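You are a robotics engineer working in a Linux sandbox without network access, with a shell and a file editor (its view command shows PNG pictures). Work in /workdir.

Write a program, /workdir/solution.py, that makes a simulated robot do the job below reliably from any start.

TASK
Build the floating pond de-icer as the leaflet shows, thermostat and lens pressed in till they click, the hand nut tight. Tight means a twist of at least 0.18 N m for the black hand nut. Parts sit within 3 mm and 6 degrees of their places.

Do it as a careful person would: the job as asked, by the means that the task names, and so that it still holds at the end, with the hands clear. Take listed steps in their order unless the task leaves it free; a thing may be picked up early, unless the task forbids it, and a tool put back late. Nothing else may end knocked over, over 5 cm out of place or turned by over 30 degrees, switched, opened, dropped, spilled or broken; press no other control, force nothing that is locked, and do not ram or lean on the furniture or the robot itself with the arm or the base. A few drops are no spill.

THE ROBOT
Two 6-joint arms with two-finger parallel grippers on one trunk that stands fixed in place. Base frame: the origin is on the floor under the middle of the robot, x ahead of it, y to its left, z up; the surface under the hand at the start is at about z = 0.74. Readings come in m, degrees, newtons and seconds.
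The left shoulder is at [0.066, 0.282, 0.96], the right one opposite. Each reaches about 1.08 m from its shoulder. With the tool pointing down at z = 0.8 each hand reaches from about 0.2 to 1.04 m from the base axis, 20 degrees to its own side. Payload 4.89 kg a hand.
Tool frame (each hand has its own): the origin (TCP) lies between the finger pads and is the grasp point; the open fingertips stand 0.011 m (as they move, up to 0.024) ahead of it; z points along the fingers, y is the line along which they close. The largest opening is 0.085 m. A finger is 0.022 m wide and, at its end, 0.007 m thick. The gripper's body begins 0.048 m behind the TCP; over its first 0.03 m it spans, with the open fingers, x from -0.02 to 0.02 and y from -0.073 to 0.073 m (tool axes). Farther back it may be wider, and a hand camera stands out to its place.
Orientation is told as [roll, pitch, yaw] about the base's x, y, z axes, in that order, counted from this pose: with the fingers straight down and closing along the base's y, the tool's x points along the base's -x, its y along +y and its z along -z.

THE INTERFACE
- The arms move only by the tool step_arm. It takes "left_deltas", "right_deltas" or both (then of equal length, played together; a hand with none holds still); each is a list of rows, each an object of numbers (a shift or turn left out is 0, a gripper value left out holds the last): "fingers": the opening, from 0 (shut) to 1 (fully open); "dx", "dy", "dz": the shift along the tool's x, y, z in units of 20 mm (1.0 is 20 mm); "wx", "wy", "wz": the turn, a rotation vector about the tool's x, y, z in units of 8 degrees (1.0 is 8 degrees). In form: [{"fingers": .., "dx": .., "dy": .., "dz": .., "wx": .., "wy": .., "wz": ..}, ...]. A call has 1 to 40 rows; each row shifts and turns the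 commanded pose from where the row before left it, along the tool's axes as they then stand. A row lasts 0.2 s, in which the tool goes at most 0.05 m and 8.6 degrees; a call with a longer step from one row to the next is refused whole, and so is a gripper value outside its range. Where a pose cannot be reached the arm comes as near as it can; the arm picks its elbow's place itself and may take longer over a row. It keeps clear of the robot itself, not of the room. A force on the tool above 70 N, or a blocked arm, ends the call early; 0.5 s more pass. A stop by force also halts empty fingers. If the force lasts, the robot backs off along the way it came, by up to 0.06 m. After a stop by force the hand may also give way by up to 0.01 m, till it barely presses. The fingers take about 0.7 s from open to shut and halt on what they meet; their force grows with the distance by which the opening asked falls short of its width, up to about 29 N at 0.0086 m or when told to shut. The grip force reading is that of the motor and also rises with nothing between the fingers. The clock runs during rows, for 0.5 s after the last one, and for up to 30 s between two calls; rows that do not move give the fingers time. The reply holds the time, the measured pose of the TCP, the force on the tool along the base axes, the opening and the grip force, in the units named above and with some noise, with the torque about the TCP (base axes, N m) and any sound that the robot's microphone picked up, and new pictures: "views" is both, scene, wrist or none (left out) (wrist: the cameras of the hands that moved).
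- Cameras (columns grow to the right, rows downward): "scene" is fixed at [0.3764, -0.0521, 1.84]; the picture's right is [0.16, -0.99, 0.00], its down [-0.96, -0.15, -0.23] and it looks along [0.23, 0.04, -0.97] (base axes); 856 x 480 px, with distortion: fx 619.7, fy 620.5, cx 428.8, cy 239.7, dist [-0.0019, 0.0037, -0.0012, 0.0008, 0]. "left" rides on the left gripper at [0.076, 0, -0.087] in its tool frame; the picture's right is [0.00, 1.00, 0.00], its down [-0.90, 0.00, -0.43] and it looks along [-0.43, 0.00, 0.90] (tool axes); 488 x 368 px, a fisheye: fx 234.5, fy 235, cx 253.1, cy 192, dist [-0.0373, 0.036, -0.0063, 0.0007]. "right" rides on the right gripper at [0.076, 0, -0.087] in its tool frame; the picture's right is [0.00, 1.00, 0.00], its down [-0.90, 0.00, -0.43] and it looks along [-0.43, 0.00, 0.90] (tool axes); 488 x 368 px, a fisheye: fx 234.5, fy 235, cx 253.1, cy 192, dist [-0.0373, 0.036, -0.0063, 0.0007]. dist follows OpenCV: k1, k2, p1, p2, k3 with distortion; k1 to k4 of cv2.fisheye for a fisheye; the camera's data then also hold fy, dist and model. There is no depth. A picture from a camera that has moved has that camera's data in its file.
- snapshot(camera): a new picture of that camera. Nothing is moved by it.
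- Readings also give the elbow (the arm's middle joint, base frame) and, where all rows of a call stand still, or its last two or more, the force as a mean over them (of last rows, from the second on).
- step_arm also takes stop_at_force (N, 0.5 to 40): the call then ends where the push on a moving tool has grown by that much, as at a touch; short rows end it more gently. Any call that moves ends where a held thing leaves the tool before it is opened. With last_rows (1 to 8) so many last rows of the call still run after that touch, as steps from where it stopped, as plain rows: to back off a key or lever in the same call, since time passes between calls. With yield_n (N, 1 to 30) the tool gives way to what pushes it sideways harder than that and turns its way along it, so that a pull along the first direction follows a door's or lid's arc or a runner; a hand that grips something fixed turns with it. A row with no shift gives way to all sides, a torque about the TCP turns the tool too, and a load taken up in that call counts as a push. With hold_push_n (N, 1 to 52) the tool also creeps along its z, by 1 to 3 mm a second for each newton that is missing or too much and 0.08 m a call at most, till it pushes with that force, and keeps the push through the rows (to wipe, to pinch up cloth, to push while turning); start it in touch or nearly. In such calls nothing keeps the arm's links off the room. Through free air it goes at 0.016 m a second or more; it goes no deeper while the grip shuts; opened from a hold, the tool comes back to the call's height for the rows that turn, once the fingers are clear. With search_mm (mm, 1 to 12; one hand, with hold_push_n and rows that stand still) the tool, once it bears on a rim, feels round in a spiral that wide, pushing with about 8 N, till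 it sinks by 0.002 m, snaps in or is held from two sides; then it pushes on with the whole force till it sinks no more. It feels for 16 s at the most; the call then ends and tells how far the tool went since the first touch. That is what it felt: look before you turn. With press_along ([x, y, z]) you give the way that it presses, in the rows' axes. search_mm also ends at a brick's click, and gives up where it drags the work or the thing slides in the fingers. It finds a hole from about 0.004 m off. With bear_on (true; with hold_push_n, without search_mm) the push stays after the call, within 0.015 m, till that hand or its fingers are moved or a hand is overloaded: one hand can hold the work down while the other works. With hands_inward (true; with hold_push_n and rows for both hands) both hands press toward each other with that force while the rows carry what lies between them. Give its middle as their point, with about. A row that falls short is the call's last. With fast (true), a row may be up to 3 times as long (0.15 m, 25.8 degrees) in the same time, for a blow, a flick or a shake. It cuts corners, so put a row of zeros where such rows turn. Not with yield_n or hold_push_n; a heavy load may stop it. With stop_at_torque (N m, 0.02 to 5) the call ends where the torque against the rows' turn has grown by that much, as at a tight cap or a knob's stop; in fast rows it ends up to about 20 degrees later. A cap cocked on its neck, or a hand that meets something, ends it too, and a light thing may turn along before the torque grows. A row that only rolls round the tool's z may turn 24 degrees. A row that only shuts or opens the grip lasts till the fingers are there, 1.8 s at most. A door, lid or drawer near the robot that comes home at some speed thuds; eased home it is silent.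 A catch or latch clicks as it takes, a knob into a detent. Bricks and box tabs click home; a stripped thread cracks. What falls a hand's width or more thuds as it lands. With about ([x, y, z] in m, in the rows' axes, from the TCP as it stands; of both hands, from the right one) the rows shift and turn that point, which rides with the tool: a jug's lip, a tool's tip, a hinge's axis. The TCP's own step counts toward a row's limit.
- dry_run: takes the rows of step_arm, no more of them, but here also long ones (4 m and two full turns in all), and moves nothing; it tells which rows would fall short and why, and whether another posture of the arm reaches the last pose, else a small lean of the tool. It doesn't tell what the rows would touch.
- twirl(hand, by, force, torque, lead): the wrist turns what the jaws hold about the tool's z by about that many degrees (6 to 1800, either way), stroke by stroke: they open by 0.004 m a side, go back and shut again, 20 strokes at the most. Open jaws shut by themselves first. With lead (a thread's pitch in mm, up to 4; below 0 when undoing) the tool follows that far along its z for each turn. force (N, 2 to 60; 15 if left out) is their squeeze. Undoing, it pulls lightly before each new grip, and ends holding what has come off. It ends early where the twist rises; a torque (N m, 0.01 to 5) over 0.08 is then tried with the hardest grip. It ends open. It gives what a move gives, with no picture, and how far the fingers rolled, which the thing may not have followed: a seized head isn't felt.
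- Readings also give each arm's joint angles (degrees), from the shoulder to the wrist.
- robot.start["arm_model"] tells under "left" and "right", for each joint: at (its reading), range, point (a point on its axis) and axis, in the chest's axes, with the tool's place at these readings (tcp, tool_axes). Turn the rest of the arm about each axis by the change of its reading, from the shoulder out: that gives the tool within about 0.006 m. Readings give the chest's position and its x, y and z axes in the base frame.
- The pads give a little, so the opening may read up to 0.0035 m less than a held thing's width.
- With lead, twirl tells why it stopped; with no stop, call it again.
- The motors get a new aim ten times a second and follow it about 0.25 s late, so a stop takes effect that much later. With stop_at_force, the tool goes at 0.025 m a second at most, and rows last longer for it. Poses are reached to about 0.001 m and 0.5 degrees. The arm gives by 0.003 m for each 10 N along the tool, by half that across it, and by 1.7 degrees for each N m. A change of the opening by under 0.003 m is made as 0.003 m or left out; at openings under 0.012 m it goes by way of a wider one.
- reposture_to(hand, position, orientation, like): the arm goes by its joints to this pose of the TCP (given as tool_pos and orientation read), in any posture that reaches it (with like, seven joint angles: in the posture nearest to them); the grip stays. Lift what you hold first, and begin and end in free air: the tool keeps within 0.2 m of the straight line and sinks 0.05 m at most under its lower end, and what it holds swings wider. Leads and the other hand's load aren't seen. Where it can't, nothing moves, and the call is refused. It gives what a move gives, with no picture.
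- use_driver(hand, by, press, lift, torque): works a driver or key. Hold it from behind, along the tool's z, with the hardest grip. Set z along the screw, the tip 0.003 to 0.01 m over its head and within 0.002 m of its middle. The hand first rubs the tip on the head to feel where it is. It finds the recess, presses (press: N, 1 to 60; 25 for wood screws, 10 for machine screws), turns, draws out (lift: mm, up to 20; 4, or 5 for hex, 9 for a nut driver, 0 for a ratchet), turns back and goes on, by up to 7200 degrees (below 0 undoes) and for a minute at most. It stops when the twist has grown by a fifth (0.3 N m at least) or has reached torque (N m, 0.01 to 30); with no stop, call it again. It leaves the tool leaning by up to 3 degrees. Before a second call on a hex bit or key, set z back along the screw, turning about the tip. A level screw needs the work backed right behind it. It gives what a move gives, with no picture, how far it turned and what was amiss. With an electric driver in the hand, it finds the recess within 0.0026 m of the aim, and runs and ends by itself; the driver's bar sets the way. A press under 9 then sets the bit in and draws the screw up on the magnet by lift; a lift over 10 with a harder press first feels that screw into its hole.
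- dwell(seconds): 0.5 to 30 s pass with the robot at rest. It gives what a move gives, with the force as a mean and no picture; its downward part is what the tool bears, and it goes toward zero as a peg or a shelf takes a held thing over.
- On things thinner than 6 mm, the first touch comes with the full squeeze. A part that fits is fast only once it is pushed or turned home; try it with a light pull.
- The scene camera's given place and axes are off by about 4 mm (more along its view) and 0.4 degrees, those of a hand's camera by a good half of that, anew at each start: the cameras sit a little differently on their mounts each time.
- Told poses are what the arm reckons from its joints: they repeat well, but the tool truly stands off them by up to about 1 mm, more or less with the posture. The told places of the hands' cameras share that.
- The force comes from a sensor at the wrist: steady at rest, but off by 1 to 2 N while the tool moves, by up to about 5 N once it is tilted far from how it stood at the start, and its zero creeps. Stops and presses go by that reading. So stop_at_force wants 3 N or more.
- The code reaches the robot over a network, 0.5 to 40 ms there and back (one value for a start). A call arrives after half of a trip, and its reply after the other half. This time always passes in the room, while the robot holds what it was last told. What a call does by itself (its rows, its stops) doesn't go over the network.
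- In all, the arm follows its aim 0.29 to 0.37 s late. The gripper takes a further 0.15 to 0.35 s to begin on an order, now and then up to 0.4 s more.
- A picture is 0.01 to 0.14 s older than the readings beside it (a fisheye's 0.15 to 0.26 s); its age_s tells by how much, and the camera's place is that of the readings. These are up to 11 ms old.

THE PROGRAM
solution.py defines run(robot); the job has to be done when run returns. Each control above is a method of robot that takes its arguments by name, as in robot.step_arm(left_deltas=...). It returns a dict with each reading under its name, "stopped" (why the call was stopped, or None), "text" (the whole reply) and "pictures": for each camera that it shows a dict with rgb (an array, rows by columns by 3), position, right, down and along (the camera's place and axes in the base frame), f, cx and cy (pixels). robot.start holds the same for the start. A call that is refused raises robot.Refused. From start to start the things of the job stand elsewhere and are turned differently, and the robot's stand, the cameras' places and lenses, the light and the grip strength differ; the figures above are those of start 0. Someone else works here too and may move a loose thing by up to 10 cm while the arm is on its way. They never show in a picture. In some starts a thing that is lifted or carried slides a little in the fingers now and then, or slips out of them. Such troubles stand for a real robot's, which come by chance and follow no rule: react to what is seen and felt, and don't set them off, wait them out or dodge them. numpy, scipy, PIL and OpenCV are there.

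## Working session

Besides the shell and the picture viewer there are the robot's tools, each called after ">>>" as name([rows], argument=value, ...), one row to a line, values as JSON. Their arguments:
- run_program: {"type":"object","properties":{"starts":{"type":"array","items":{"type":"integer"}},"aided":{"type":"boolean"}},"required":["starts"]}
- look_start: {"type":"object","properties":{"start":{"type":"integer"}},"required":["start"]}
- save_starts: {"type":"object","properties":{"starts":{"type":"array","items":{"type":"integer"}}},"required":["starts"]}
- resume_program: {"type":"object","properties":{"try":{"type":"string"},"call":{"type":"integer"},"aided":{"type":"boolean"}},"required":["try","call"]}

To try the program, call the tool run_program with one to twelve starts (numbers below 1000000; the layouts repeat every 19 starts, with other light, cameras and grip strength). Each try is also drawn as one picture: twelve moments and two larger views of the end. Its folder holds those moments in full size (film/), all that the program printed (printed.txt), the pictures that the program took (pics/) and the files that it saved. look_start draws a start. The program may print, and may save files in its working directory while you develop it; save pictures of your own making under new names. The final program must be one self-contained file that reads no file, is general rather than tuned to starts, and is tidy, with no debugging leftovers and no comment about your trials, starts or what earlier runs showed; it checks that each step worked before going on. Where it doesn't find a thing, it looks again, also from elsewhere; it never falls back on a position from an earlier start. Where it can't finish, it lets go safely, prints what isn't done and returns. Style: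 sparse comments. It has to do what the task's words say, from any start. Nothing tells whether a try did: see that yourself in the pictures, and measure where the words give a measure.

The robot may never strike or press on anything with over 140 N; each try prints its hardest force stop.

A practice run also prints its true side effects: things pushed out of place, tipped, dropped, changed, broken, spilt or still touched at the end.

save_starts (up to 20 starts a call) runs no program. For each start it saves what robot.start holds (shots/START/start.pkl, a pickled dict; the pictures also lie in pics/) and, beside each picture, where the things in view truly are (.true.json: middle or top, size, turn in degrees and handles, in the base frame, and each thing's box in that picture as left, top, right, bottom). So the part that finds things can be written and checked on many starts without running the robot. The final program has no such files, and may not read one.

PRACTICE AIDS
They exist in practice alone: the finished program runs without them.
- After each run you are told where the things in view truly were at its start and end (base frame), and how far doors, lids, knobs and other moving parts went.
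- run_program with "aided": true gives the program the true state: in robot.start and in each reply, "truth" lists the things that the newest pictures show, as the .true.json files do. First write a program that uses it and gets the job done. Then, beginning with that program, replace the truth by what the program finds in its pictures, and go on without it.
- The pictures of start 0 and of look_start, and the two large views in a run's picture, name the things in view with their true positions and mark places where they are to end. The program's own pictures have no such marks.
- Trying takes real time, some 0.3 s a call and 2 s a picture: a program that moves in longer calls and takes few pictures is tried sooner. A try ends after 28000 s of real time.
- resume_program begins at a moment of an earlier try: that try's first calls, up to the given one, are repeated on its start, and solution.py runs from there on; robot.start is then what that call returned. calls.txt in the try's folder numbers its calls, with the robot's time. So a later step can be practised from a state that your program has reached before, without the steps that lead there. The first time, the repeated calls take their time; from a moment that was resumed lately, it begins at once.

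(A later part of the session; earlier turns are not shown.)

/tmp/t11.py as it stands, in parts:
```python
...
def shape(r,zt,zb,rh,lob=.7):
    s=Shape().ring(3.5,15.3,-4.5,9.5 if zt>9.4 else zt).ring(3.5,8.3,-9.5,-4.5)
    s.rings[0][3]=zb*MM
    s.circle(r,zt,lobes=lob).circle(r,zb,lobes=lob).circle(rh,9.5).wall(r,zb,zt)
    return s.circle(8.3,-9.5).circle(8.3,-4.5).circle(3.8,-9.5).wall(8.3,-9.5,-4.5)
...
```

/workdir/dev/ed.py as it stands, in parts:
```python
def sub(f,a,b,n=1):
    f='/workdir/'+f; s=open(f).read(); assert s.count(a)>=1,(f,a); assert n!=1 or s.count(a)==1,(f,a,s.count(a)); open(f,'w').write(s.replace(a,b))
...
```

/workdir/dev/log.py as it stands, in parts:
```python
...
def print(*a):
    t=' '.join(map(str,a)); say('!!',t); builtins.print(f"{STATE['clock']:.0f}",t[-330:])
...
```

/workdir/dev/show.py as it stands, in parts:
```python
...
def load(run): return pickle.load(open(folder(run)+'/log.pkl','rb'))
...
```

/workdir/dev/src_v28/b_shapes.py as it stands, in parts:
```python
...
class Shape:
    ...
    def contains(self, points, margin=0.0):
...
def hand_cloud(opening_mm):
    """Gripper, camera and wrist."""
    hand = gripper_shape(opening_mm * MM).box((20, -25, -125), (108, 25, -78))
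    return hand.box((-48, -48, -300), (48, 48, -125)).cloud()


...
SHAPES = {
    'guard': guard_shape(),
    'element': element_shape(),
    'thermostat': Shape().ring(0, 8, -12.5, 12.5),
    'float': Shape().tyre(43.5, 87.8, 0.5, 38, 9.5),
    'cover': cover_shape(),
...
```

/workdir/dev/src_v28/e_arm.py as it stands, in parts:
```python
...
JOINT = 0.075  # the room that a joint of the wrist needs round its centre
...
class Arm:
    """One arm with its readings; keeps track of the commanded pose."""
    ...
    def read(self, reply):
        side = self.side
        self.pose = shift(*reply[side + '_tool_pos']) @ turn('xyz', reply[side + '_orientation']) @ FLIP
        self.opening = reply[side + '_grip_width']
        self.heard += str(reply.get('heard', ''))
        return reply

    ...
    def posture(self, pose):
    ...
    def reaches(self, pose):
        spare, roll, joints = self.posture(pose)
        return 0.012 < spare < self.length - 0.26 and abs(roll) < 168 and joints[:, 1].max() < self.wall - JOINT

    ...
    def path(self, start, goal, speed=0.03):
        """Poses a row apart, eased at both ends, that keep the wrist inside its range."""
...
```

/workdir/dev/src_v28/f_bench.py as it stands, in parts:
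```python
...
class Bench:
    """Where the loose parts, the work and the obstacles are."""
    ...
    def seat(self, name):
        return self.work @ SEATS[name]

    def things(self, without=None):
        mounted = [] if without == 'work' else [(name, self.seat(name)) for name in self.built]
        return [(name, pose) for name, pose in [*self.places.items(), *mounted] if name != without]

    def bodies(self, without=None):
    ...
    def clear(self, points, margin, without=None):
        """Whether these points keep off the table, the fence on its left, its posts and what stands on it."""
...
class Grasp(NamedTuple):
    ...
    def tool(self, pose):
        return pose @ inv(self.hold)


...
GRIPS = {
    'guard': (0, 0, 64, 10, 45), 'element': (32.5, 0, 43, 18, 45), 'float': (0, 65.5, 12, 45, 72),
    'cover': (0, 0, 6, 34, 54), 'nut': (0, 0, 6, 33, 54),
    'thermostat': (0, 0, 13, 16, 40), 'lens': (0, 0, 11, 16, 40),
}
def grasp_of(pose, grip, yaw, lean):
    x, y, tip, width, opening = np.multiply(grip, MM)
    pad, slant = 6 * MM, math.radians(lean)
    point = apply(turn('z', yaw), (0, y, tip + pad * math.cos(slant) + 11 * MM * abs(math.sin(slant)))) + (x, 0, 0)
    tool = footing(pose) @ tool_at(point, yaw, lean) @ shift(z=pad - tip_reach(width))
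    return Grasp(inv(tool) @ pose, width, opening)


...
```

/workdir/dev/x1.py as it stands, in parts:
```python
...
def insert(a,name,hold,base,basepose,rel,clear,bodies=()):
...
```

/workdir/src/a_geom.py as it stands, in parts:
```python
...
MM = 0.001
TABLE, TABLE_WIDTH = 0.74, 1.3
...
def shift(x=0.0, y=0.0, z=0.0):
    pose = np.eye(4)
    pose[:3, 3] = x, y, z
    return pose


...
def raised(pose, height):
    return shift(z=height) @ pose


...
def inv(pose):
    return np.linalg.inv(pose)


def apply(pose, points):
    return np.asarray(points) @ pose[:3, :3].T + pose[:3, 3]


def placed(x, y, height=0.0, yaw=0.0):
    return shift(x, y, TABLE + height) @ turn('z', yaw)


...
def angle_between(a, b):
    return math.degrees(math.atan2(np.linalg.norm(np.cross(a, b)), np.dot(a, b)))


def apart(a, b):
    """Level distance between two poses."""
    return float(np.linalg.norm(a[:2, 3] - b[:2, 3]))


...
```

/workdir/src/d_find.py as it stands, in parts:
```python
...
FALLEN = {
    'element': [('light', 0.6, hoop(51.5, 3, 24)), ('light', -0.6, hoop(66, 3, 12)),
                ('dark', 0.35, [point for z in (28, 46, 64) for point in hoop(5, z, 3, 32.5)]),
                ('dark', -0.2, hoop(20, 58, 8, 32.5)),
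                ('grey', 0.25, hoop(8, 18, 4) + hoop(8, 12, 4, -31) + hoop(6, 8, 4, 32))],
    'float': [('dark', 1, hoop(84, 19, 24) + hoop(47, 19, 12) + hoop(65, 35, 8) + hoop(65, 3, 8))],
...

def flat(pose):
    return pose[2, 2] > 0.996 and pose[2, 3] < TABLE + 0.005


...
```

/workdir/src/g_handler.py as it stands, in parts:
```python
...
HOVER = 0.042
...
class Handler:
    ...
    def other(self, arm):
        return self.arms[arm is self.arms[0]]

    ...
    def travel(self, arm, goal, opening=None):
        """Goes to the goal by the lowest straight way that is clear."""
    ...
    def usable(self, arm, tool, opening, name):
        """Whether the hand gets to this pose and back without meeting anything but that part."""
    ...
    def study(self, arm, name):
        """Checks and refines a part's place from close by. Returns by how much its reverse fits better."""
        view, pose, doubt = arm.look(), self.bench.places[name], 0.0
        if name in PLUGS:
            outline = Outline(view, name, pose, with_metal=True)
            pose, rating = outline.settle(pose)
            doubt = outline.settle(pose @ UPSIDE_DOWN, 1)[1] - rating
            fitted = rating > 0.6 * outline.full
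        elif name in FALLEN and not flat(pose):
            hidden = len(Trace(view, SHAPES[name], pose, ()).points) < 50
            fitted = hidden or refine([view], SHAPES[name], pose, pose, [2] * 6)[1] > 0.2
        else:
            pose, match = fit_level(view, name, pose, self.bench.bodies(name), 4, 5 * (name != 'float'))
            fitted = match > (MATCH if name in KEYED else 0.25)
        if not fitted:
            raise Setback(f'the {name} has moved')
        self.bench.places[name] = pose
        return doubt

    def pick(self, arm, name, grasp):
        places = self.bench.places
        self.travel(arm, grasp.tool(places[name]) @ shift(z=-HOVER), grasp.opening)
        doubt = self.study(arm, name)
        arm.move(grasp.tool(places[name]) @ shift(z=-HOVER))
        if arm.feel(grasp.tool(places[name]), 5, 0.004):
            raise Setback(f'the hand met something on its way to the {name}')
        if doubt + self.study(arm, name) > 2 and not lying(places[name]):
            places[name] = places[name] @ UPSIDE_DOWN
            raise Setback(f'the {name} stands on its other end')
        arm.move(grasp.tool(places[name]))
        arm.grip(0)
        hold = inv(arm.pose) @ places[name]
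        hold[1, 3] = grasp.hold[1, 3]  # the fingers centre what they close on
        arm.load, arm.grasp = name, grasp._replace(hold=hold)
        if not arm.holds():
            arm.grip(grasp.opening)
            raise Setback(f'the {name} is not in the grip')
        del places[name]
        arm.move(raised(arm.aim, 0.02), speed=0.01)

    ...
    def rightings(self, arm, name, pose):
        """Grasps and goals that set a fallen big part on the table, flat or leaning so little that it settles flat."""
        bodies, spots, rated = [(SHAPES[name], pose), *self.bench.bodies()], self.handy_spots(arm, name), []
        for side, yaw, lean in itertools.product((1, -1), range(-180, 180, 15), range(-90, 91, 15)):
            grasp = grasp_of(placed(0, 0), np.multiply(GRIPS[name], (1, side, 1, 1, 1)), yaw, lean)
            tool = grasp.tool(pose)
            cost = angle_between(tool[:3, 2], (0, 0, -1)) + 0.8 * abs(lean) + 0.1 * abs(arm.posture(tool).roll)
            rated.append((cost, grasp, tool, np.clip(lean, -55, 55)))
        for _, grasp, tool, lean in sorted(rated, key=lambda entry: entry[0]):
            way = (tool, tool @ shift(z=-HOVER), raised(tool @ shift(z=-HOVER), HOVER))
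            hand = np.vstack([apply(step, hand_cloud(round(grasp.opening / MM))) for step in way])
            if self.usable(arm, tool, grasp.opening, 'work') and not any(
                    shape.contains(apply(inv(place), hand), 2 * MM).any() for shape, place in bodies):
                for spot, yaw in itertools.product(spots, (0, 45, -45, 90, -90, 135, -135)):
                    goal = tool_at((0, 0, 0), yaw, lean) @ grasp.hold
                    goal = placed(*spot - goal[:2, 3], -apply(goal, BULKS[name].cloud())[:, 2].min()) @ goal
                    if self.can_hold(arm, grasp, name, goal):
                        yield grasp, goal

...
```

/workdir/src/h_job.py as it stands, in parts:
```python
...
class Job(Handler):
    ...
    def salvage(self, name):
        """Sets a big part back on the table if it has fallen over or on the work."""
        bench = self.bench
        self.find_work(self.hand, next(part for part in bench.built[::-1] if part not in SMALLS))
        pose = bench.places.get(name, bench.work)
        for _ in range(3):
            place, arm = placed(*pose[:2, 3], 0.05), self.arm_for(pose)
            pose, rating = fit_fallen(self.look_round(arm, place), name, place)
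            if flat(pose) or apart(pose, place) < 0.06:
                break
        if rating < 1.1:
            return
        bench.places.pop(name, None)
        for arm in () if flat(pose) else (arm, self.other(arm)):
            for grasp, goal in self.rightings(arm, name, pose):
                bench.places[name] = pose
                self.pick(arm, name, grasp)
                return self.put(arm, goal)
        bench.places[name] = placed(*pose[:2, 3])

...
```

```bash
cd /workdir && grep -n "fallen\|dropped\|pick \|!!" runs/047_start138/trace.txt | cut -c1-200 | head -16; echo; grep -n "fallen\|dropped\|pick\|!!\|hold" runs/049_start139/trace.txt | cut -c1-220 | head -30; python3 dev/ov.py 400 47/6,7,8,9/raw
```

```text
1:  148.8   v0 dropped  | true (737,-216,27) yaw -72 tilt 126  | true (610,-28,50) yaw -1 tilt 0
7:  172.3   v2 fallen element (708.8,-225.0,49.8) yaw 15.8 tilt 125.5 q 1.48 err 3.5  | true (737,-216,27) yaw -72 tilt 126
8:  207.6   v6 fallen element (709.6,-224.7,49.0) yaw 16.2 tilt 124.9 q 1.53 err 2.5  | true (737,-216,27) yaw -72 tilt 126
18:  308.8 !! Trying again: the element does not stay in view.
24:  334.1   v28 fallen element (708.6,-225.4,49.2) yaw 16.7 tilt 125.8 q 1.22 err 3.2  | true (737,-216,27) yaw -72 tilt 126
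25:  370.8   v32 fallen element (709.6,-224.8,49.3) yaw 16.2 tilt 125.1 q 1.56 err 2.8  | true (737,-216,27) yaw -72 tilt 126
35:  471.1 !! Trying again: the element does not stay in view.
41:  496.3   v54 fallen element (708.3,-224.9,49.7) yaw 17.2 tilt 125.9 q 1.16 err 3.5  | true (737,-216,27) yaw -72 tilt 126
42:  533.1   v58 fallen element (709.6,-224.7,48.8) yaw 15.9 tilt 125.2 q 1.50 err 2.3  | true (737,-216,27) yaw -72 tilt 126
49:  582.6 !! Trying again: the element does not lie as expected.
55:  608.1   v70 fallen element (713.4,-229.0,46.9) yaw 31.5 tilt 140.5 q 0.92 err 8.4  | true (737,-216,27) yaw -72 tilt 126
56:  643.1   v74 fallen element (709.7,-224.9,49.0) yaw 16.3 tilt 125.2 q 1.57 err 2.5  | true (737,-216,27) yaw -72 tilt 126
66:  744.0 !! Trying again: the element does not stay in view.
72:  769.2   v96 fallen element (708.6,-225.5,49.7) yaw 17.0 tilt 125.9 q 1.18 err 3.5  | true (737,-216,27) yaw -72 tilt 126
73:  805.1   v100 fallen element (709.8,-224.7,48.5) yaw 16.6 tilt 125.1 q 1.56 err 1.9  | true (737,-216,27) yaw -72 tilt 126
83:  905.9 !! Trying again: the element does not stay in view.

1:  150.8   v0 dropped  | true (729,-146,34) yaw 168 tilt 0  | true (498,-3,50) yaw 1 tilt 0
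7:  172.4   v2 fallen element (728.1,-145.8,1.2) yaw 167.5 tilt 0.4 q 1.22 err 1.7  | true (729,-146,34) yaw 168 tilt 0
12:  204.3 pick #21 right element 
15:  222.5   picked (696.5,-139.4,87.3) yaw 167.7 tilt 0.1 w 0.018
17:  229.7   v10 hold element [-0.2, 0.1, 0.0, -0.0, -0.0, -0.5] (661.0,-104.9,34.8) yaw 2.5 tilt 0.2  | true (662,-105,66) yaw 2 tilt 5
19:  233.1   v11 hold element [-0.1, 0.1, 0.0, 0.0, -0.0, -0.1] (571.9,-2.4,130.2) yaw 2.1 tilt 0.0  | true (572,-2,162) yaw 2 tilt 5
21:  236.0   v12 hold element [0.5, -0.0, 0.0, 0.0, -0.0, 0.0] (496.5,-3.6,130.1) yaw 2.0 tilt 0.0  | true (497,-3,162) yaw 2 tilt 5
24:  240.7   v13 hold element [-0.2, 0.2, 0.0, -0.0, -0.0, 0.1] (497.2,-3.0,107.5) yaw 1.4 tilt 0.0  | true (498,-3,139) yaw 1 tilt 5
27:  251.0   v14 hold element [failed] (496.7,-3.1,23.8) yaw 1.4 tilt 0.0  | true (497,-3,56) yaw 1 tilt 4
28:  251.0 !! Trying again: the element has slid in the fingers.
36:  293.5   v16 fallen element (499.0,-251.0,1.2) yaw 1.5 tilt 0.3 q 1.86 err 1.9  | true (500,-251,34) yaw 1 tilt 0
41:  323.4 pick #61 right element 
44:  336.1   picked (531.2,-250.3,86.8) yaw 1.7 tilt 0.2 w 0.018
46:  338.0   v24 hold element [-1.5, 0.4, 0.0, 0.0, -0.0, 0.6] (500.6,-195.2,34.6) yaw 1.4 tilt 0.1  | true (501,-195,67) yaw 1 tilt 3
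48:  342.9   v25 hold element [failed] (574.9,0.6,129.3) yaw 1.9 tilt 0.2  | true (576,2,159) yaw -1 tilt 7
49:  342.9 !! Trying again: the element has slid in the fingers.
57:  384.9   v27 fallen element (498.5,-249.3,0.9) yaw -1.0 tilt 0.5 q 1.86 err 2.1  | true (500,-249,34) yaw -1 tilt 0
62:  414.5 pick #94 right element 
65:  426.5   picked (531.4,-249.3,87.2) yaw -1.0 tilt 0.2 w 0.018
67:  428.4   v35 hold element [-0.1, 0.2, -0.0, 0.0, 0.0, -0.2] (498.6,-195.8,35.3) yaw 2.0 tilt 0.2  | true (500,-196,70) yaw 2 tilt 0
69:  433.4   v36 hold element [-0.3, -0.4, -0.0, 0.0, 0.0, 0.0] (575.4,-0.7,130.0) yaw 1.9 tilt 0.2  | true (576,-1,165) yaw 2 tilt 0
71:  436.1   v37 hold element [-0.8, 0.3, 0.0, 0.0, -0.0, -0.1] (501.4,-2.6,129.8) yaw 2.0 tilt 0.2  | true (502,-2,163) yaw 2 tilt 2
74:  440.8   v38 hold element [0.2, 0.2, 0.0, 0.0, -0.0, 0.0] (500.7,-2.9,107.2) yaw 1.4 tilt 0.2  | true (501,-3,140) yaw 1 tilt 2
77:  451.0   v39 hold element [-0.1, -0.3, 0.0, 0.0, -0.0, -0.1] (501.4,-3.1,23.2) yaw 1.0 tilt 0.3  | true (502,-3,56) yaw 1 tilt 2
```

View /workdir/pics/a.png

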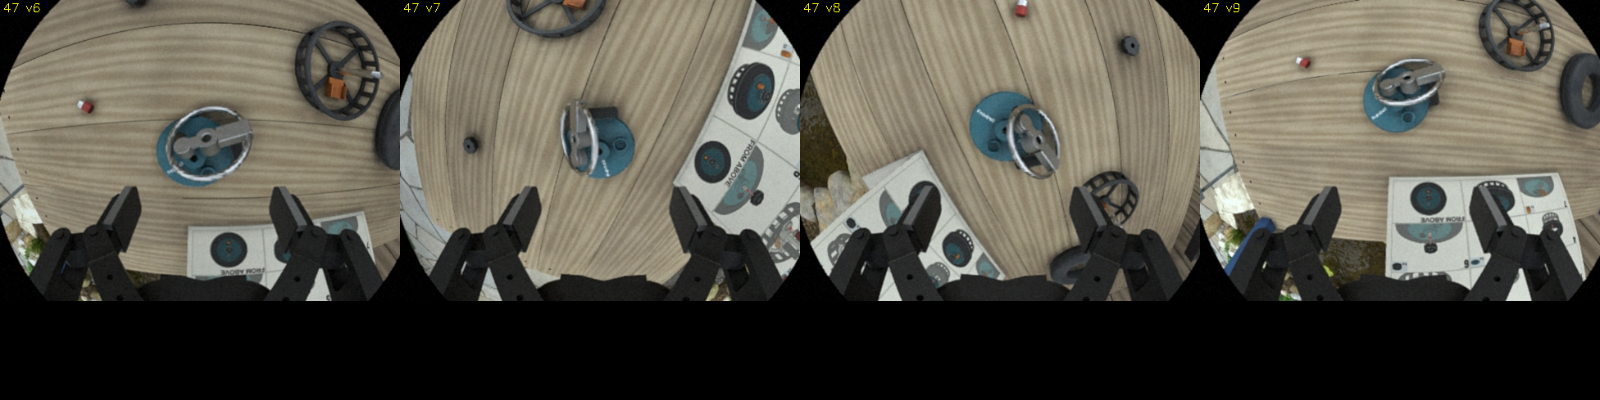

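```bash
cd /workdir && cat > dev/t_right.py <<'EOF'
import sys; sys.path.insert(0,'/workdir/dev')
from show import *
import time
S=pickle.load(open('/workdir/runs/030_start138/state.pkl','rb'))['element']
job=Job.__new__(Job); job.arms=[Arm.__new__(Arm) for _ in range(2)]
for a,d in zip(job.arms,S['arms']): a.__dict__.update(d)
job.bench=Bench(); job.bench.__dict__.update(S['bench'])
for run in ('47','44','43'):
    pose=load(run)[6][2][0][1]
    for label in ('as is','cover left out'):
        keep=job.bench.places.pop('cover') if label!='as is' else None
        t=time.time(); out=[]
        for arm in job.arms:
            g=next(job.rightings(arm,'element',pose),None)
            out.append(g and 'tool tilt %.0f goal tilt %.0f'%(angle_between(g[0].tool(pose)[:3,2],(0,0,-1)),angle_between(g[1][:3,2],(0,0,1))))
        print(run,label,out,'%.0f s'%(time.time()-t))
        if keep is not None: job.bench.places['cover']=keep
EOF
python3 dev/t_right.py
```

```text
47 as is [None, None] 1 s
47 cover left out [None, None] 0 s
44 as is [None, 'tool tilt 14 goal tilt 35'] 0 s
44 cover left out [None, 'tool tilt 14 goal tilt 35'] 0 s
43 as is ['tool tilt 53 goal tilt 35', None] 0 s
43 cover left out ['tool tilt 53 goal tilt 35', None] 0 s
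```

```bash
cd /workdir && cat >> dev/t_right.py <<'EOF'
pose=load('47')[6][2][0][1]; b=job.bench; print('leaflet',b.leaflet[:3,3])
for arm in job.arms:
    rows=[]
    for yaw,lean in itertools.product(range(-180,180,15),range(-120,121,15)):
        g=grasp_of(placed(0,0),GRIPS['element'],yaw,lean); tool=g.tool(pose); tilt=angle_between(tool[:3,2],(0,0,-1))
        if tilt>52: continue
        hand=apply(tool,hand_cloud(45)); P=arm.posture(tool)
        rows.append((round(tilt),yaw,lean,'reach',bool(arm.reaches(tool)),'roll %.0f'%P.roll,'jz %.0f'%((P.joints[:,2].min()-TABLE)*1000),'jclear',b.clear(P.joints,JOINT),'hz %.0f'%((hand[:,2].min()-TABLE)*1000),'hclear',b.clear(hand,.008,'work'),'self',bool(SHAPES['element'].contains(apply(inv(pose),hand),.002).any()),'cover',bool(SHAPES['cover'].contains(apply(inv(b.places['cover']),hand),.002).any())))
    if arm.side=='right':
        for r in sorted(rows): print(*r)
EOF
python3 dev/t_right.py | tail -n +7 | awk 'NR==1 || $3<=105 && $3>=-105' | head -40
```

```text
leaflet [ 0.903 -0.048  0.74 ]
20 -90 -105 reach True roll 6 jz 263 jclear True hz 9 hclear False self False cover False
20 90 105 reach False roll -174 jz 263 jclear True hz 9 hclear False self False cover False
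23 -75 -105 reach True roll 7 jz 258 jclear True hz 4 hclear False self False cover True
23 105 105 reach False roll -173 jz 258 jclear True hz 4 hclear False self False cover True
25 -105 -105 reach True roll 6 jz 254 jclear True hz 2 hclear False self False cover False
25 75 105 reach False roll -174 jz 254 jclear True hz 2 hclear False self False cover False
32 -60 -105 reach True roll 8 jz 239 jclear True hz -2 hclear False self True cover True
32 120 105 reach False roll -172 jz 239 jclear True hz -2 hclear False self True cover True
35 -120 -105 reach True roll 6 jz 231 jclear True hz -4 hclear False self False cover False
35 -90 -90 reach True roll 5 jz 230 jclear True hz 5 hclear False self False cover False
35 60 105 reach False roll -174 jz 231 jclear True hz -4 hclear False self False cover False
35 90 90 reach False roll -175 jz 230 jclear True hz 5 hclear False self False cover False
37 -75 -90 reach True roll 8 jz 225 jclear True hz 1 hclear False self False cover True
37 105 90 reach False roll -172 jz 225 jclear True hz 1 hclear False self False cover True
38 -105 -90 reach True roll 1 jz 221 jclear True hz -1 hclear False self False cover False
38 75 90 reach False roll -179 jz 221 jclear True hz -1 hclear False self False cover False
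43 -60 -90 reach True roll 13 jz 206 jclear True hz -5 hclear False self False cover True
43 -45 -105 reach True roll 9 jz 208 jclear True hz -8 hclear False self True cover True
43 120 90 reach True roll -167 jz 206 jclear True hz -5 hclear False self False cover True
43 135 105 reach False roll -171 jz 208 jclear True hz -8 hclear False self True cover True
46 -120 -90 reach True roll -3 jz 198 jclear True hz -7 hclear False self False cover False
46 60 90 reach False roll 177 jz 198 jclear True hz -7 hclear False self False cover False
47 -135 -105 reach True roll 7 jz 197 jclear True hz -9 hclear False self False cover False
47 45 105 reach False roll -173 jz 197 jclear True hz -9 hclear False self False cover False
50 -90 -75 reach False roll 3 jz 184 jclear False hz 3 hclear False self False cover True
50 90 75 reach False roll -177 jz 184 jclear False hz -5 hclear False self False cover True
51 -75 -75 reach False roll 9 jz 179 jclear False hz -1 hclear False self False cover True
51 105 75 reach False roll -171 jz 179 jclear False hz -10 hclear False self False cover True
```

```bash
cd /workdir && python3 - <<'EOF'
exec(open('dev/ed.py').read())
sub('src/f_bench.py',"""        mounted = [] if without == 'work' else [(name, self.seat(name)) for name in self.built]
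        return [(name, pose) for name, pose in [*self.places.items(), *mounted] if name != without]
""","""        \"\"\"The parts with their poses, less one of them, the 'work' or 'all'.\"\"\"
        mounted = [] if without == 'work' else [(name, self.seat(name)) for name in self.built]
        return [(name, pose) for name, pose in [*self.places.items(), *mounted] if without not in (name, 'all')]
""")
sub('src/g_handler.py',"""            way = (tool, tool @ shift(z=-HOVER), raised(tool @ shift(z=-HOVER), HOVER))
            hand = np.vstack([apply(step, hand_cloud(round(grasp.opening / MM))) for step in way])
            if self.usable(arm, tool, grasp.opening, 'work') and not any(
                    shape.contains(apply(inv(place), hand), 2 * MM).any() for shape, place in bodies):
""","""            way = [tool @ shift(z=-k * HOVER / 2) for k in range(4)]
            hand = np.vstack([apply(step, hand_cloud(round(grasp.opening / MM))) for step in way])
            if all(self.usable(arm, step, grasp.opening, 'all') for step in way[::2]) and not any(
                    shape.contains(apply(inv(place), hand), 2 * MM).any() for shape, place in bodies):
""")
sub('src/g_handler.py',"""        self.travel(arm, grasp.tool(places[name]) @ shift(z=-HOVER), grasp.opening)
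""","""        self.travel(arm, grasp.tool(places[name]) @ shift(z=-HOVER * (1 + fallen(name, places[name]))), grasp.opening)
""")
sub('src/g_handler.py',"        elif name in FALLEN and not flat(pose):","        elif fallen(name, pose):")
sub('src/d_find.py',"""def flat(pose):
    return pose[2, 2] > 0.996 and pose[2, 3] < TABLE + 0.005
""","""def fallen(name, pose):
    \"\"\"Whether this is a big part that does not stand flat on the table.\"\"\"
    return name in FALLEN and bool(pose[2, 2] < 0.996 or pose[2, 3] > TABLE + 0.005)
""")
sub('src/h_job.py',"            if flat(pose) or apart(pose, place) < 0.06:","            if not fallen(name, pose) or apart(pose, place) < 0.06:")
sub('src/h_job.py',"        for arm in () if flat(pose) else (arm, self.other(arm)):","        for arm in (arm, self.other(arm)) if fallen(name, pose) else ():")
EOF
python3 dev/t_right.py | head -6; grep -n "flat(" src/*.py; sed -n '/def salvage/,/def pinch/p' src/h_job.py
```

```text
47 as is [None, None] 0 s
47 cover left out [None, None] 0 s
44 as is [None, 'tool tilt 14 goal tilt 35'] 0 s
44 cover left out [None, 'tool tilt 14 goal tilt 35'] 0 s
43 as is ['tool tilt 53 goal tilt 35', None] 0 s
43 cover left out ['tool tilt 53 goal tilt 35', None] 0 s
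    def salvage(self, name):
        """Sets a big part back on the table if it has fallen over or on the work."""
        bench = self.bench
        self.find_work(self.hand, next(part for part in bench.built[::-1] if part not in SMALLS))
        pose = bench.places.get(name, bench.work)
        for _ in range(3):
            place, arm = placed(*pose[:2, 3], 0.05), self.arm_for(pose)
            pose, rating = fit_fallen(self.look_round(arm, place), name, place)
            if not fallen(name, pose) or apart(pose, place) < 0.06:
                break
        if rating < 1.1:
            return
        bench.places.pop(name, None)
        for arm in (arm, self.other(arm)) if fallen(name, pose) else ():
            for grasp, goal in self.rightings(arm, name, pose):
                bench.places[name] = pose
                self.pick(arm, name, grasp)
                return self.put(arm, goal)
        bench.places[name] = placed(*pose[:2, 3])

    def pinch(self, arm, point, opening):
```

```bash
cd /workdir && cat dev/make.sh && wc -l src/*.py && dev/make.sh final && wc -l solution.py && awk 'length>120{print FILENAME": "FNR}' solution.py && python3 -m pyflakes solution.py 2>&1 | head; python3 -c "import solution; print('ok')"
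```

```text
#!/bin/bash
cd /workdir
if [ "$1" = final ]; then cat src/*.py > solution.py; else cat src/*.py dev/log.py $2 > solution.py; fi
python3 -c "import ast;ast.parse(open('solution.py').read())" && python3 solution.py && wc -l solution.py
  107 src/a_geom.py
  205 src/b_shapes.py
  224 src/c_view.py
  286 src/d_find.py
  174 src/e_arm.py
  139 src/f_bench.py
  295 src/g_handler.py
  481 src/h_job.py
 1911 total
1911 solution.py
1911 solution.py
python3.13: No module named pyflakes
ok
```

>>> run_program(starts=[141,142,143,144,145,146,147,148,149,150,151,152])

```text
start 141: the program ran to its end; ended at 775 s after 350 calls; force stops 0; side effects: none; picture: runs/052_start141/film.png
truly, at the start (base frame, m): slotted heater guard middle [0.687, -0.082, 0.79], turned -170.0 degrees; heating element middle [0.725, -0.265, 0.774], turned -78.0 degrees; ring float middle [0.754, 0.115, 0.759], turned -178.0 degrees; teal cover middle [0.87, -0.3, 0.748], turned -105.0 degrees; red thermostat middle [0.576, -0.284, 0.748], turned 25.0 degrees; black hand nut middle [0.856, -0.443, 0.749], turned 70.0 degrees; amber lens middle [0.703, 0.263, 0.748], turned 29.0 degrees
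truly, at the end (base frame, m): slotted heater guard middle [0.557, -0.02, 0.79], turned -91.0 degrees; heating element middle [0.558, -0.02, 0.784], turned -90.0 degrees; ring float middle [0.558, -0.021, 0.79], turned -161.0 degrees; teal cover middle [0.557, -0.02, 0.817], turned -89.0 degrees; black hand nut middle [0.557, -0.02, 0.835], turned 55.0 degrees; amber lens middle [0.522, -0.021, 0.825], turned -165.0 degrees
Trying again: the lens has slipped out of the fingers.

start 142: the program ran to its end; ended at 718 s after 323 calls; force stops 0; side effects: none; picture: runs/052_start142/film.png
truly, at the start (base frame, m): slotted heater guard middle [0.82, 0.088, 0.79], turned -97.0 degrees; heating element middle [0.758, -0.097, 0.774], turned -8.0 degrees; ring float middle [0.758, 0.308, 0.759], turned -94.0 degrees; teal cover middle [0.916, -0.123, 0.748], turned -102.0 degrees; red thermostat middle [0.794, -0.286, 0.748], turned 76.0 degrees; black hand nut middle [0.9, -0.292, 0.749], turned -157.0 degrees; amber lens middle [0.897, 0.328, 0.748], turned 105.0 degrees
truly, at the end (base frame, m): slotted heater guard middle [0.562, 0.002, 0.79], turned -94.0 degrees; heating element middle [0.563, 0.002, 0.784], turned -94.0 degrees; ring float middle [0.563, 0.0, 0.79], turned -97.0 degrees; teal cover middle [0.562, 0.002, 0.817], turned -94.0 degrees; black hand nut middle [0.562, 0.002, 0.835], turned -177.0 degrees; amber lens middle [0.527, 0.004, 0.825], turned -34.0 degrees

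start 143: the program ran to its end; ended at 807 s after 359 calls; force stops 0; side effects: none; picture: runs/052_start143/film.png
truly, at the start (base frame, m): slotted heater guard middle [0.593, 0.016, 0.79], turned 91.0 degrees; heating element middle [0.545, -0.173, 0.774], turned -86.0 degrees; ring float middle [0.529, 0.214, 0.759], turned -83.0 degrees; teal cover middle [0.717, -0.246, 0.748], turned -97.0 degrees; red thermostat middle [0.754, -0.016, 0.748], turned -180.0 degrees; black hand nut middle [0.661, -0.367, 0.749], turned -106.0 degrees; amber lens middle [0.811, 0.21, 0.748], turned 137.0 degrees; leaflet middle [0.949, 0.0, 0.873], turned -90.0 degrees
truly, at the end (base frame, m): slotted heater guard middle [0.56, 0.0, 0.79], turned -101.0 degrees; heating element middle [0.56, -0.001, 0.784], turned -101.0 degrees; ring float middle [0.56, 0.0, 0.79], turned -94.0 degrees; teal cover middle [0.56, -0.001, 0.817], turned -100.0 degrees; black hand nut middle [0.56, 0.0, 0.835], turned -136.0 degrees; amber lens middle [0.526, 0.005, 0.825], turned -162.0 degrees

start 144: the program ran to its end; ended at 845 s after 374 calls; force stops 0; side effects: none; picture: runs/052_start144/film.png
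truly, at the start (base frame, m): slotted heater guard middle [0.739, -0.078, 0.79], turned -91.0 degrees; heating element middle [0.599, -0.239, 0.774], turned 164.0 degrees; ring float middle [0.728, 0.136, 0.759], turned -114.0 degrees; teal cover middle [0.808, -0.241, 0.748], turned 75.0 degrees; red thermostat middle [0.673, -0.47, 0.748], turned -164.0 degrees; black hand nut middle [0.705, -0.422, 0.749], turned -20.0 degrees; amber lens middle [0.872, 0.269, 0.748], turned 84.0 degrees
truly, at the end (base frame, m): slotted heater guard middle [0.54, -0.018, 0.79], turned -90.0 degrees; heating element middle [0.541, -0.018, 0.784], turned -90.0 degrees; ring float middle [0.541, -0.019, 0.79], turned -114.0 degrees; teal cover middle [0.541, -0.018, 0.817], turned -90.0 degrees; black hand nut middle [0.54, -0.018, 0.835], turned -36.0 degrees; amber lens middle [0.506, -0.018, 0.825], turned -120.0 degrees

start 145: the program ran to its end; ended at 763 s after 342 calls; force stops 0; side effects: none; picture: runs/052_start145/film.png
truly, at the start (base frame, m): slotted heater guard middle [0.711, -0.009, 0.79], turned 156.0 degrees; heating element middle [0.661, -0.264, 0.774], turned -88.0 degrees; ring float middle [0.707, 0.225, 0.759], turned 71.0 degrees; teal cover middle [0.844, -0.41, 0.748], turned -86.0 degrees; red thermostat middle [0.671, -0.424, 0.748], turned 7.0 degrees; black hand nut middle [0.615, -0.453, 0.749], turned -148.0 degrees; amber lens middle [0.836, -0.003, 0.748], turned -160.0 degrees; leaflet middle [0.991, -0.097, 0.873], turned -90.0 degrees
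truly, at the end (base frame, m): slotted heater guard middle [0.621, 0.024, 0.79], turned -91.0 degrees; heating element middle [0.621, 0.023, 0.784], turned -91.0 degrees; ring float middle [0.62, 0.023, 0.79], turned 70.0 degrees; teal cover middle [0.621, 0.023, 0.817], turned -92.0 degrees; red thermostat middle [0.59, 0.024, 0.769], turned -159.0 degrees; black hand nut middle [0.621, 0.024, 0.835], turned -128.0 degrees; amber lens middle [0.586, 0.025, 0.825], turned 120.0 degrees

start 146: the program ran to its end; ended at 1083 s after 477 calls; force stops 0; side effects: none; picture: runs/052_start146/film.png
truly, at the start (base frame, m): slotted heater guard middle [0.795, 0.005, 0.79], turned -86.0 degrees; heating element middle [0.714, -0.177, 0.774], turned -134.0 degrees; ring float middle [0.706, 0.225, 0.759], turned -73.0 degrees; teal cover middle [0.608, -0.345, 0.748], turned -178.0 degrees; red thermostat middle [0.912, -0.12, 0.748], turned -94.0 degrees; black hand nut middle [0.852, -0.378, 0.749], turned -44.0 degrees; amber lens middle [1.001, 0.229, 0.748], turned -173.0 degrees
truly, at the end (base frame, m): slotted heater guard middle [0.564, 0.002, 0.79], turned -91.0 degrees; heating element middle [0.564, 0.002, 0.784], turned -92.0 degrees; ring float middle [0.564, 0.003, 0.79], turned -78.0 degrees; teal cover middle [0.564, 0.002, 0.817], turned -92.0 degrees; black hand nut middle [0.564, 0.002, 0.835], turned -38.0 degrees; amber lens middle [0.529, 0.003, 0.825], turned -118.0 degrees
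Trying again: the guard has slipped out of the fingers.
Trying again: the element has slid in the fingers.
Trying again: the element has slipped out of the fingers.
Trying again: the thermostat has slipped out of the fingers.
Trying again: the float has slid in the fingers.

start 147: the program ran to its end; ended at 958 s after 420 calls; force stops 0; side effects: none; picture: runs/052_start147/film.png
truly, at the start (base frame, m): slotted heater guard middle [0.772, 0.106, 0.79], turned -85.0 degrees; heating element middle [0.64, -0.063, 0.774], turned -153.0 degrees; ring float middle [0.763, 0.334, 0.759], turned -140.0 degrees; teal cover middle [0.802, -0.084, 0.748], turned -85.0 degrees; red thermostat middle [0.899, 0.112, 0.748], turned -25.0 degrees; black hand nut middle [0.735, -0.215, 0.749], turned -15.0 degrees; amber lens middle [0.853, 0.548, 0.748], turned -151.0 degrees
truly, at the end (base frame, m): slotted heater guard middle [0.524, 0.098, 0.79], turned -90.0 degrees; heating element middle [0.524, 0.098, 0.784], turned -90.0 degrees; ring float middle [0.524, 0.099, 0.79], turned 173.0 degrees; teal cover middle [0.524, 0.099, 0.817], turned -91.0 degrees; black hand nut middle [0.524, 0.098, 0.835], turned -38.0 degrees; amber lens middle [0.489, 0.099, 0.825], turned -126.0 degrees
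Trying again: the float has slid in the fingers.
Trying again: the float has slid in the fingers.

start 148: the program ran to its end; ended at 1378 s after 604 calls; force stops 0; side effects: none; picture: runs/052_start148/film.png
truly, at the start (base frame, m): slotted heater guard middle [0.677, -0.061, 0.79], turned -82.0 degrees; heating element middle [0.506, -0.138, 0.774], turned -69.0 degrees; ring float middle [0.685, 0.156, 0.759], turned 175.0 degrees; teal cover middle [0.668, -0.31, 0.748], turned -128.0 degrees; red thermostat middle [0.792, 0.011, 0.748], turned 139.0 degrees; black hand nut middle [0.839, -0.327, 0.749], turned 172.0 degrees; amber lens middle [0.869, 0.2, 0.748], turned 14.0 degrees; leaflet middle [0.949, -0.05, 0.873], turned -90.0 degrees
truly, at the end (base frame, m): slotted heater guard middle [0.58, -0.02, 0.79], turned -90.0 degrees; heating element middle [0.58, -0.02, 0.784], turned -90.0 degrees; ring float middle [0.581, -0.02, 0.79], turned 158.0 degrees; teal cover middle [0.58, -0.02, 0.817], turned -89.0 degrees; black hand nut middle [0.58, -0.02, 0.835], turned 145.0 degrees; amber lens middle [0.545, -0.02, 0.825], turned -85.0 degrees
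Trying again: the element has slid in the fingers.
Trying again: the element has slipped out of the fingers.
Trying again: the element has slipped out of the fingers.
Trying again: the thermostat has slipped out of the fingers.
Trying again: the float has slid in the fingers.
Trying again: the lens has slipped out of the fingers.

start 149: the program ran to its end; ended at 806 s after 377 calls; force stops 0; side effects: none; picture: runs/052_start149/film.png
truly, at the start (base frame, m): slotted heater guard middle [0.623, -0.041, 0.79], turned -135.0 degrees; heating element middle [0.433, -0.027, 0.774], turned -95.0 degrees; ring float middle [0.508, 0.216, 0.759], turned -68.0 degrees; teal cover middle [0.745, -0.346, 0.748], turned 41.0 degrees; red thermostat middle [0.604, -0.192, 0.748], turned 25.0 degrees; black hand nut middle [0.528, -0.382, 0.749], turned 76.0 degrees; amber lens middle [0.75, 0.324, 0.748], turned 176.0 degrees; leaflet middle [0.899, 0.0, 0.873], turned -90.0 degrees
truly, at the end (base frame, m): slotted heater guard middle [0.603, 0.021, 0.79], turned -91.0 degrees; heating element middle [0.603, 0.021, 0.784], turned -92.0 degrees; ring float middle [0.604, 0.021, 0.79], turned -70.0 degrees; teal cover middle [0.603, 0.021, 0.817], turned -92.0 degrees; black hand nut middle [0.603, 0.021, 0.835], turned 51.0 degrees; amber lens middle [0.568, 0.022, 0.825], turned -129.0 degrees
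Trying again: the thermostat has moved.

start 150: the program ran to its end; ended at 1084 s after 479 calls; force stops 0; side effects: none; picture: runs/052_start150/film.png
truly, at the start (base frame, m): slotted heater guard middle [0.814, 0.098, 0.79], turned -18.0 degrees; heating element middle [0.706, -0.109, 0.774], turned -52.0 degrees; ring float middle [0.779, 0.394, 0.759], turned 114.0 degrees; teal cover middle [0.905, -0.265, 0.748], turned -175.0 degrees; red thermostat middle [0.75, -0.22, 0.748], turned -71.0 degrees; black hand nut middle [0.832, -0.162, 0.749], turned -19.0 degrees; amber lens middle [0.676, 0.072, 0.748], turned 31.0 degrees
truly, at the end (base frame, m): slotted heater guard middle [0.543, 0.002, 0.79], turned -99.0 degrees; heating element middle [0.544, 0.001, 0.784], turned -99.0 degrees; ring float middle [0.543, 0.002, 0.79], turned 88.0 degrees; teal cover middle [0.544, 0.002, 0.817], turned -99.0 degrees; black hand nut middle [0.543, 0.002, 0.835], turned 179.0 degrees; amber lens middle [0.509, 0.007, 0.825], turned -74.0 degrees
Trying again: the float has slid in the fingers.
Trying again: the float has slid in the fingers.
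Trying again: the nut has slipped out of the fingers.

start 151: the program ran to its end; ended at 773 s after 353 calls; force stops 0; side effects: none; picture: runs/052_start151/film.png
truly, at the start (base frame, m): slotted heater guard middle [0.714, -0.105, 0.79], turned -91.0 degrees; heating element middle [0.487, -0.195, 0.774], turned 78.0 degrees; ring float middle [0.622, 0.117, 0.759], turned -64.0 degrees; teal cover middle [0.752, -0.295, 0.748], turned -113.0 degrees; red thermostat middle [0.598, -0.453, 0.748], turned 34.0 degrees; black hand nut middle [0.535, -0.453, 0.749], turned 146.0 degrees; amber lens middle [0.77, 0.195, 0.748], turned -169.0 degrees; leaflet middle [0.94, 0.022, 0.873], turned -88.0 degrees
truly, at the end (base frame, m): slotted heater guard middle [0.419, 0.0, 0.79], turned -96.0 degrees; heating element middle [0.42, 0.0, 0.784], turned -97.0 degrees; ring float middle [0.42, 0.001, 0.79], turned -56.0 degrees; teal cover middle [0.419, -0.001, 0.817], turned -96.0 degrees; black hand nut middle [0.419, 0.0, 0.835], turned 134.0 degrees; amber lens middle [0.385, 0.003, 0.825], turned -126.0 degrees

start 152: the program ran to its end; ended at 817 s after 376 calls; force stops 0; side effects: none; picture: runs/052_start152/film.png
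truly, at the start (base frame, m): slotted heater guard middle [0.576, -0.025, 0.79], turned 28.0 degrees; heating element middle [0.593, -0.237, 0.774], turned 156.0 degrees; ring float middle [0.636, 0.197, 0.759], turned -177.0 degrees; teal cover middle [0.878, -0.359, 0.748], turned -72.0 degrees; red thermostat middle [0.711, -0.357, 0.748], turned 24.0 degrees; black hand nut middle [0.624, -0.45, 0.749], turned 122.0 degrees; amber lens middle [0.792, 0.228, 0.748], turned 64.0 degrees; leaflet middle [0.933, -0.033, 0.873], turned -88.0 degrees
truly, at the end (base frame, m): slotted heater guard middle [0.559, -0.021, 0.79], turned -90.0 degrees; heating element middle [0.56, -0.021, 0.784], turned -90.0 degrees; ring float middle [0.559, -0.022, 0.79], turned -176.0 degrees; teal cover middle [0.559, -0.021, 0.817], turned -90.0 degrees; black hand nut middle [0.559, -0.021, 0.835], turned 142.0 degrees; amber lens middle [0.524, -0.021, 0.825], turned -152.0 degrees
Trying again: the nut has slipped out of the fingers.
```

```bash
cd /workdir && cp solution.py dev/final_v29.py && rm -rf dev/src_v29 && cp -r src dev/src_v29 && for d in runs/052_start*; do echo "== $d"; cat $d/printed.txt; done; ls runs/052_start141; head -c 1500 runs/052_start141/calls.txt
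```

```text
== runs/052_start141
Trying again: the lens has slipped out of the fingers.
== runs/052_start142
== runs/052_start143
== runs/052_start144
== runs/052_start145
== runs/052_start146
Trying again: the guard has slipped out of the fingers.
Trying again: the element has slid in the fingers.
Trying again: the element has slipped out of the fingers.
Trying again: the thermostat has slipped out of the fingers.
Trying again: the float has slid in the fingers.
== runs/052_start147
Trying again: the float has slid in the fingers.
Trying again: the float has slid in the fingers.
== runs/052_start148
Trying again: the element has slid in the fingers.
Trying again: the element has slipped out of the fingers.
Trying again: the element has slipped out of the fingers.
Trying again: the thermostat has slipped out of the fingers.
Trying again: the float has slid in the fingers.
Trying again: the lens has slipped out of the fingers.
== runs/052_start149
Trying again: the thermostat has moved.
== runs/052_start150
Trying again: the float has slid in the fingers.
Trying again: the float has slid in the fingers.
Trying again: the nut has slipped out of the fingers.
== runs/052_start151
== runs/052_start152
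Trying again: the nut has slipped out of the fingers.
calls.txt
film
film.png
pics
printed.txt
solution.py
1 2.7 s step_arm
2 5.5 s step_arm
3 5.5 s snapshot
4 5.6 s snapshot
5 8.7 s step_arm
6 11.8 s step_arm
7 11.9 s snapshot
8 11.9 s snapshot
9 19.1 s step_arm
10 23.1 s step_arm
11 23.1 s snapshot
12 26.1 s step_arm
13 26.1 s snapshot
14 29.8 s step_arm
15 29.9 s snapshot
16 35.6 s step_arm
17 35.6 s snapshot
18 39.4 s step_arm
19 39.4 s snapshot
20 44.1 s step_arm
21 44.1 s snapshot
22 45.7 s step_arm
23 48.6 s step_arm
24 48.6 s snapshot
25 50.1 s step_arm
26 51.6 s step_arm
27 53.4 s step_arm
28 57.9 s step_arm
29 62.5 s step_arm
30 64.0 s step_arm
31 66.2 s step_arm
32 71.5 s step_arm
33 71.5 s snapshot
34 76.8 s step_arm
35 82.0 s step_arm
36 82.0 s snapshot
37 85.7 s step_arm
38 85.8 s snapshot
39 91.7 s step_arm
40 91.7 s snapshot
41 95.7 s step_arm
42 95.7 s snapshot
43 100.8 s step_arm
44 106.3 s step_arm
45 106.4 s snapshot
46 111.8 s step_arm
47 111.9 s snapshot
48 115.1 s step_arm
49 115.2 s snapshot
50 116.6 s step_arm
51 119.5 s step_arm
52 119.5 s snapshot
53 121.0 s step_arm
54 123.1 s step_arm
55 124.9 s step_arm
56 127.8 s step_arm
57 127.8 s snapshot
58 131.5 s step_arm
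59 131.5 s snapshot
60 134.3 s step_arm
61 134.4 s snapshot
62 136.0 s step_arm
63 139.1 s step_arm
64 139.1 s snapshot
65 140.7 s step_arm
66 149.4 s step_arm
67 149.4 s snapshot
68 151.0 s step_arm
69 153.3 s step_arm
70 154.8 s step_arm
71 157.7 s step_arm
72 160.1 s step_arm
73 160.1 s snapshot
74 165.3 s step_arm
75 165.3 s snapshot
76 168.6 s step_arm
77 168.6 s snapshot
78 174.8 s step_
```

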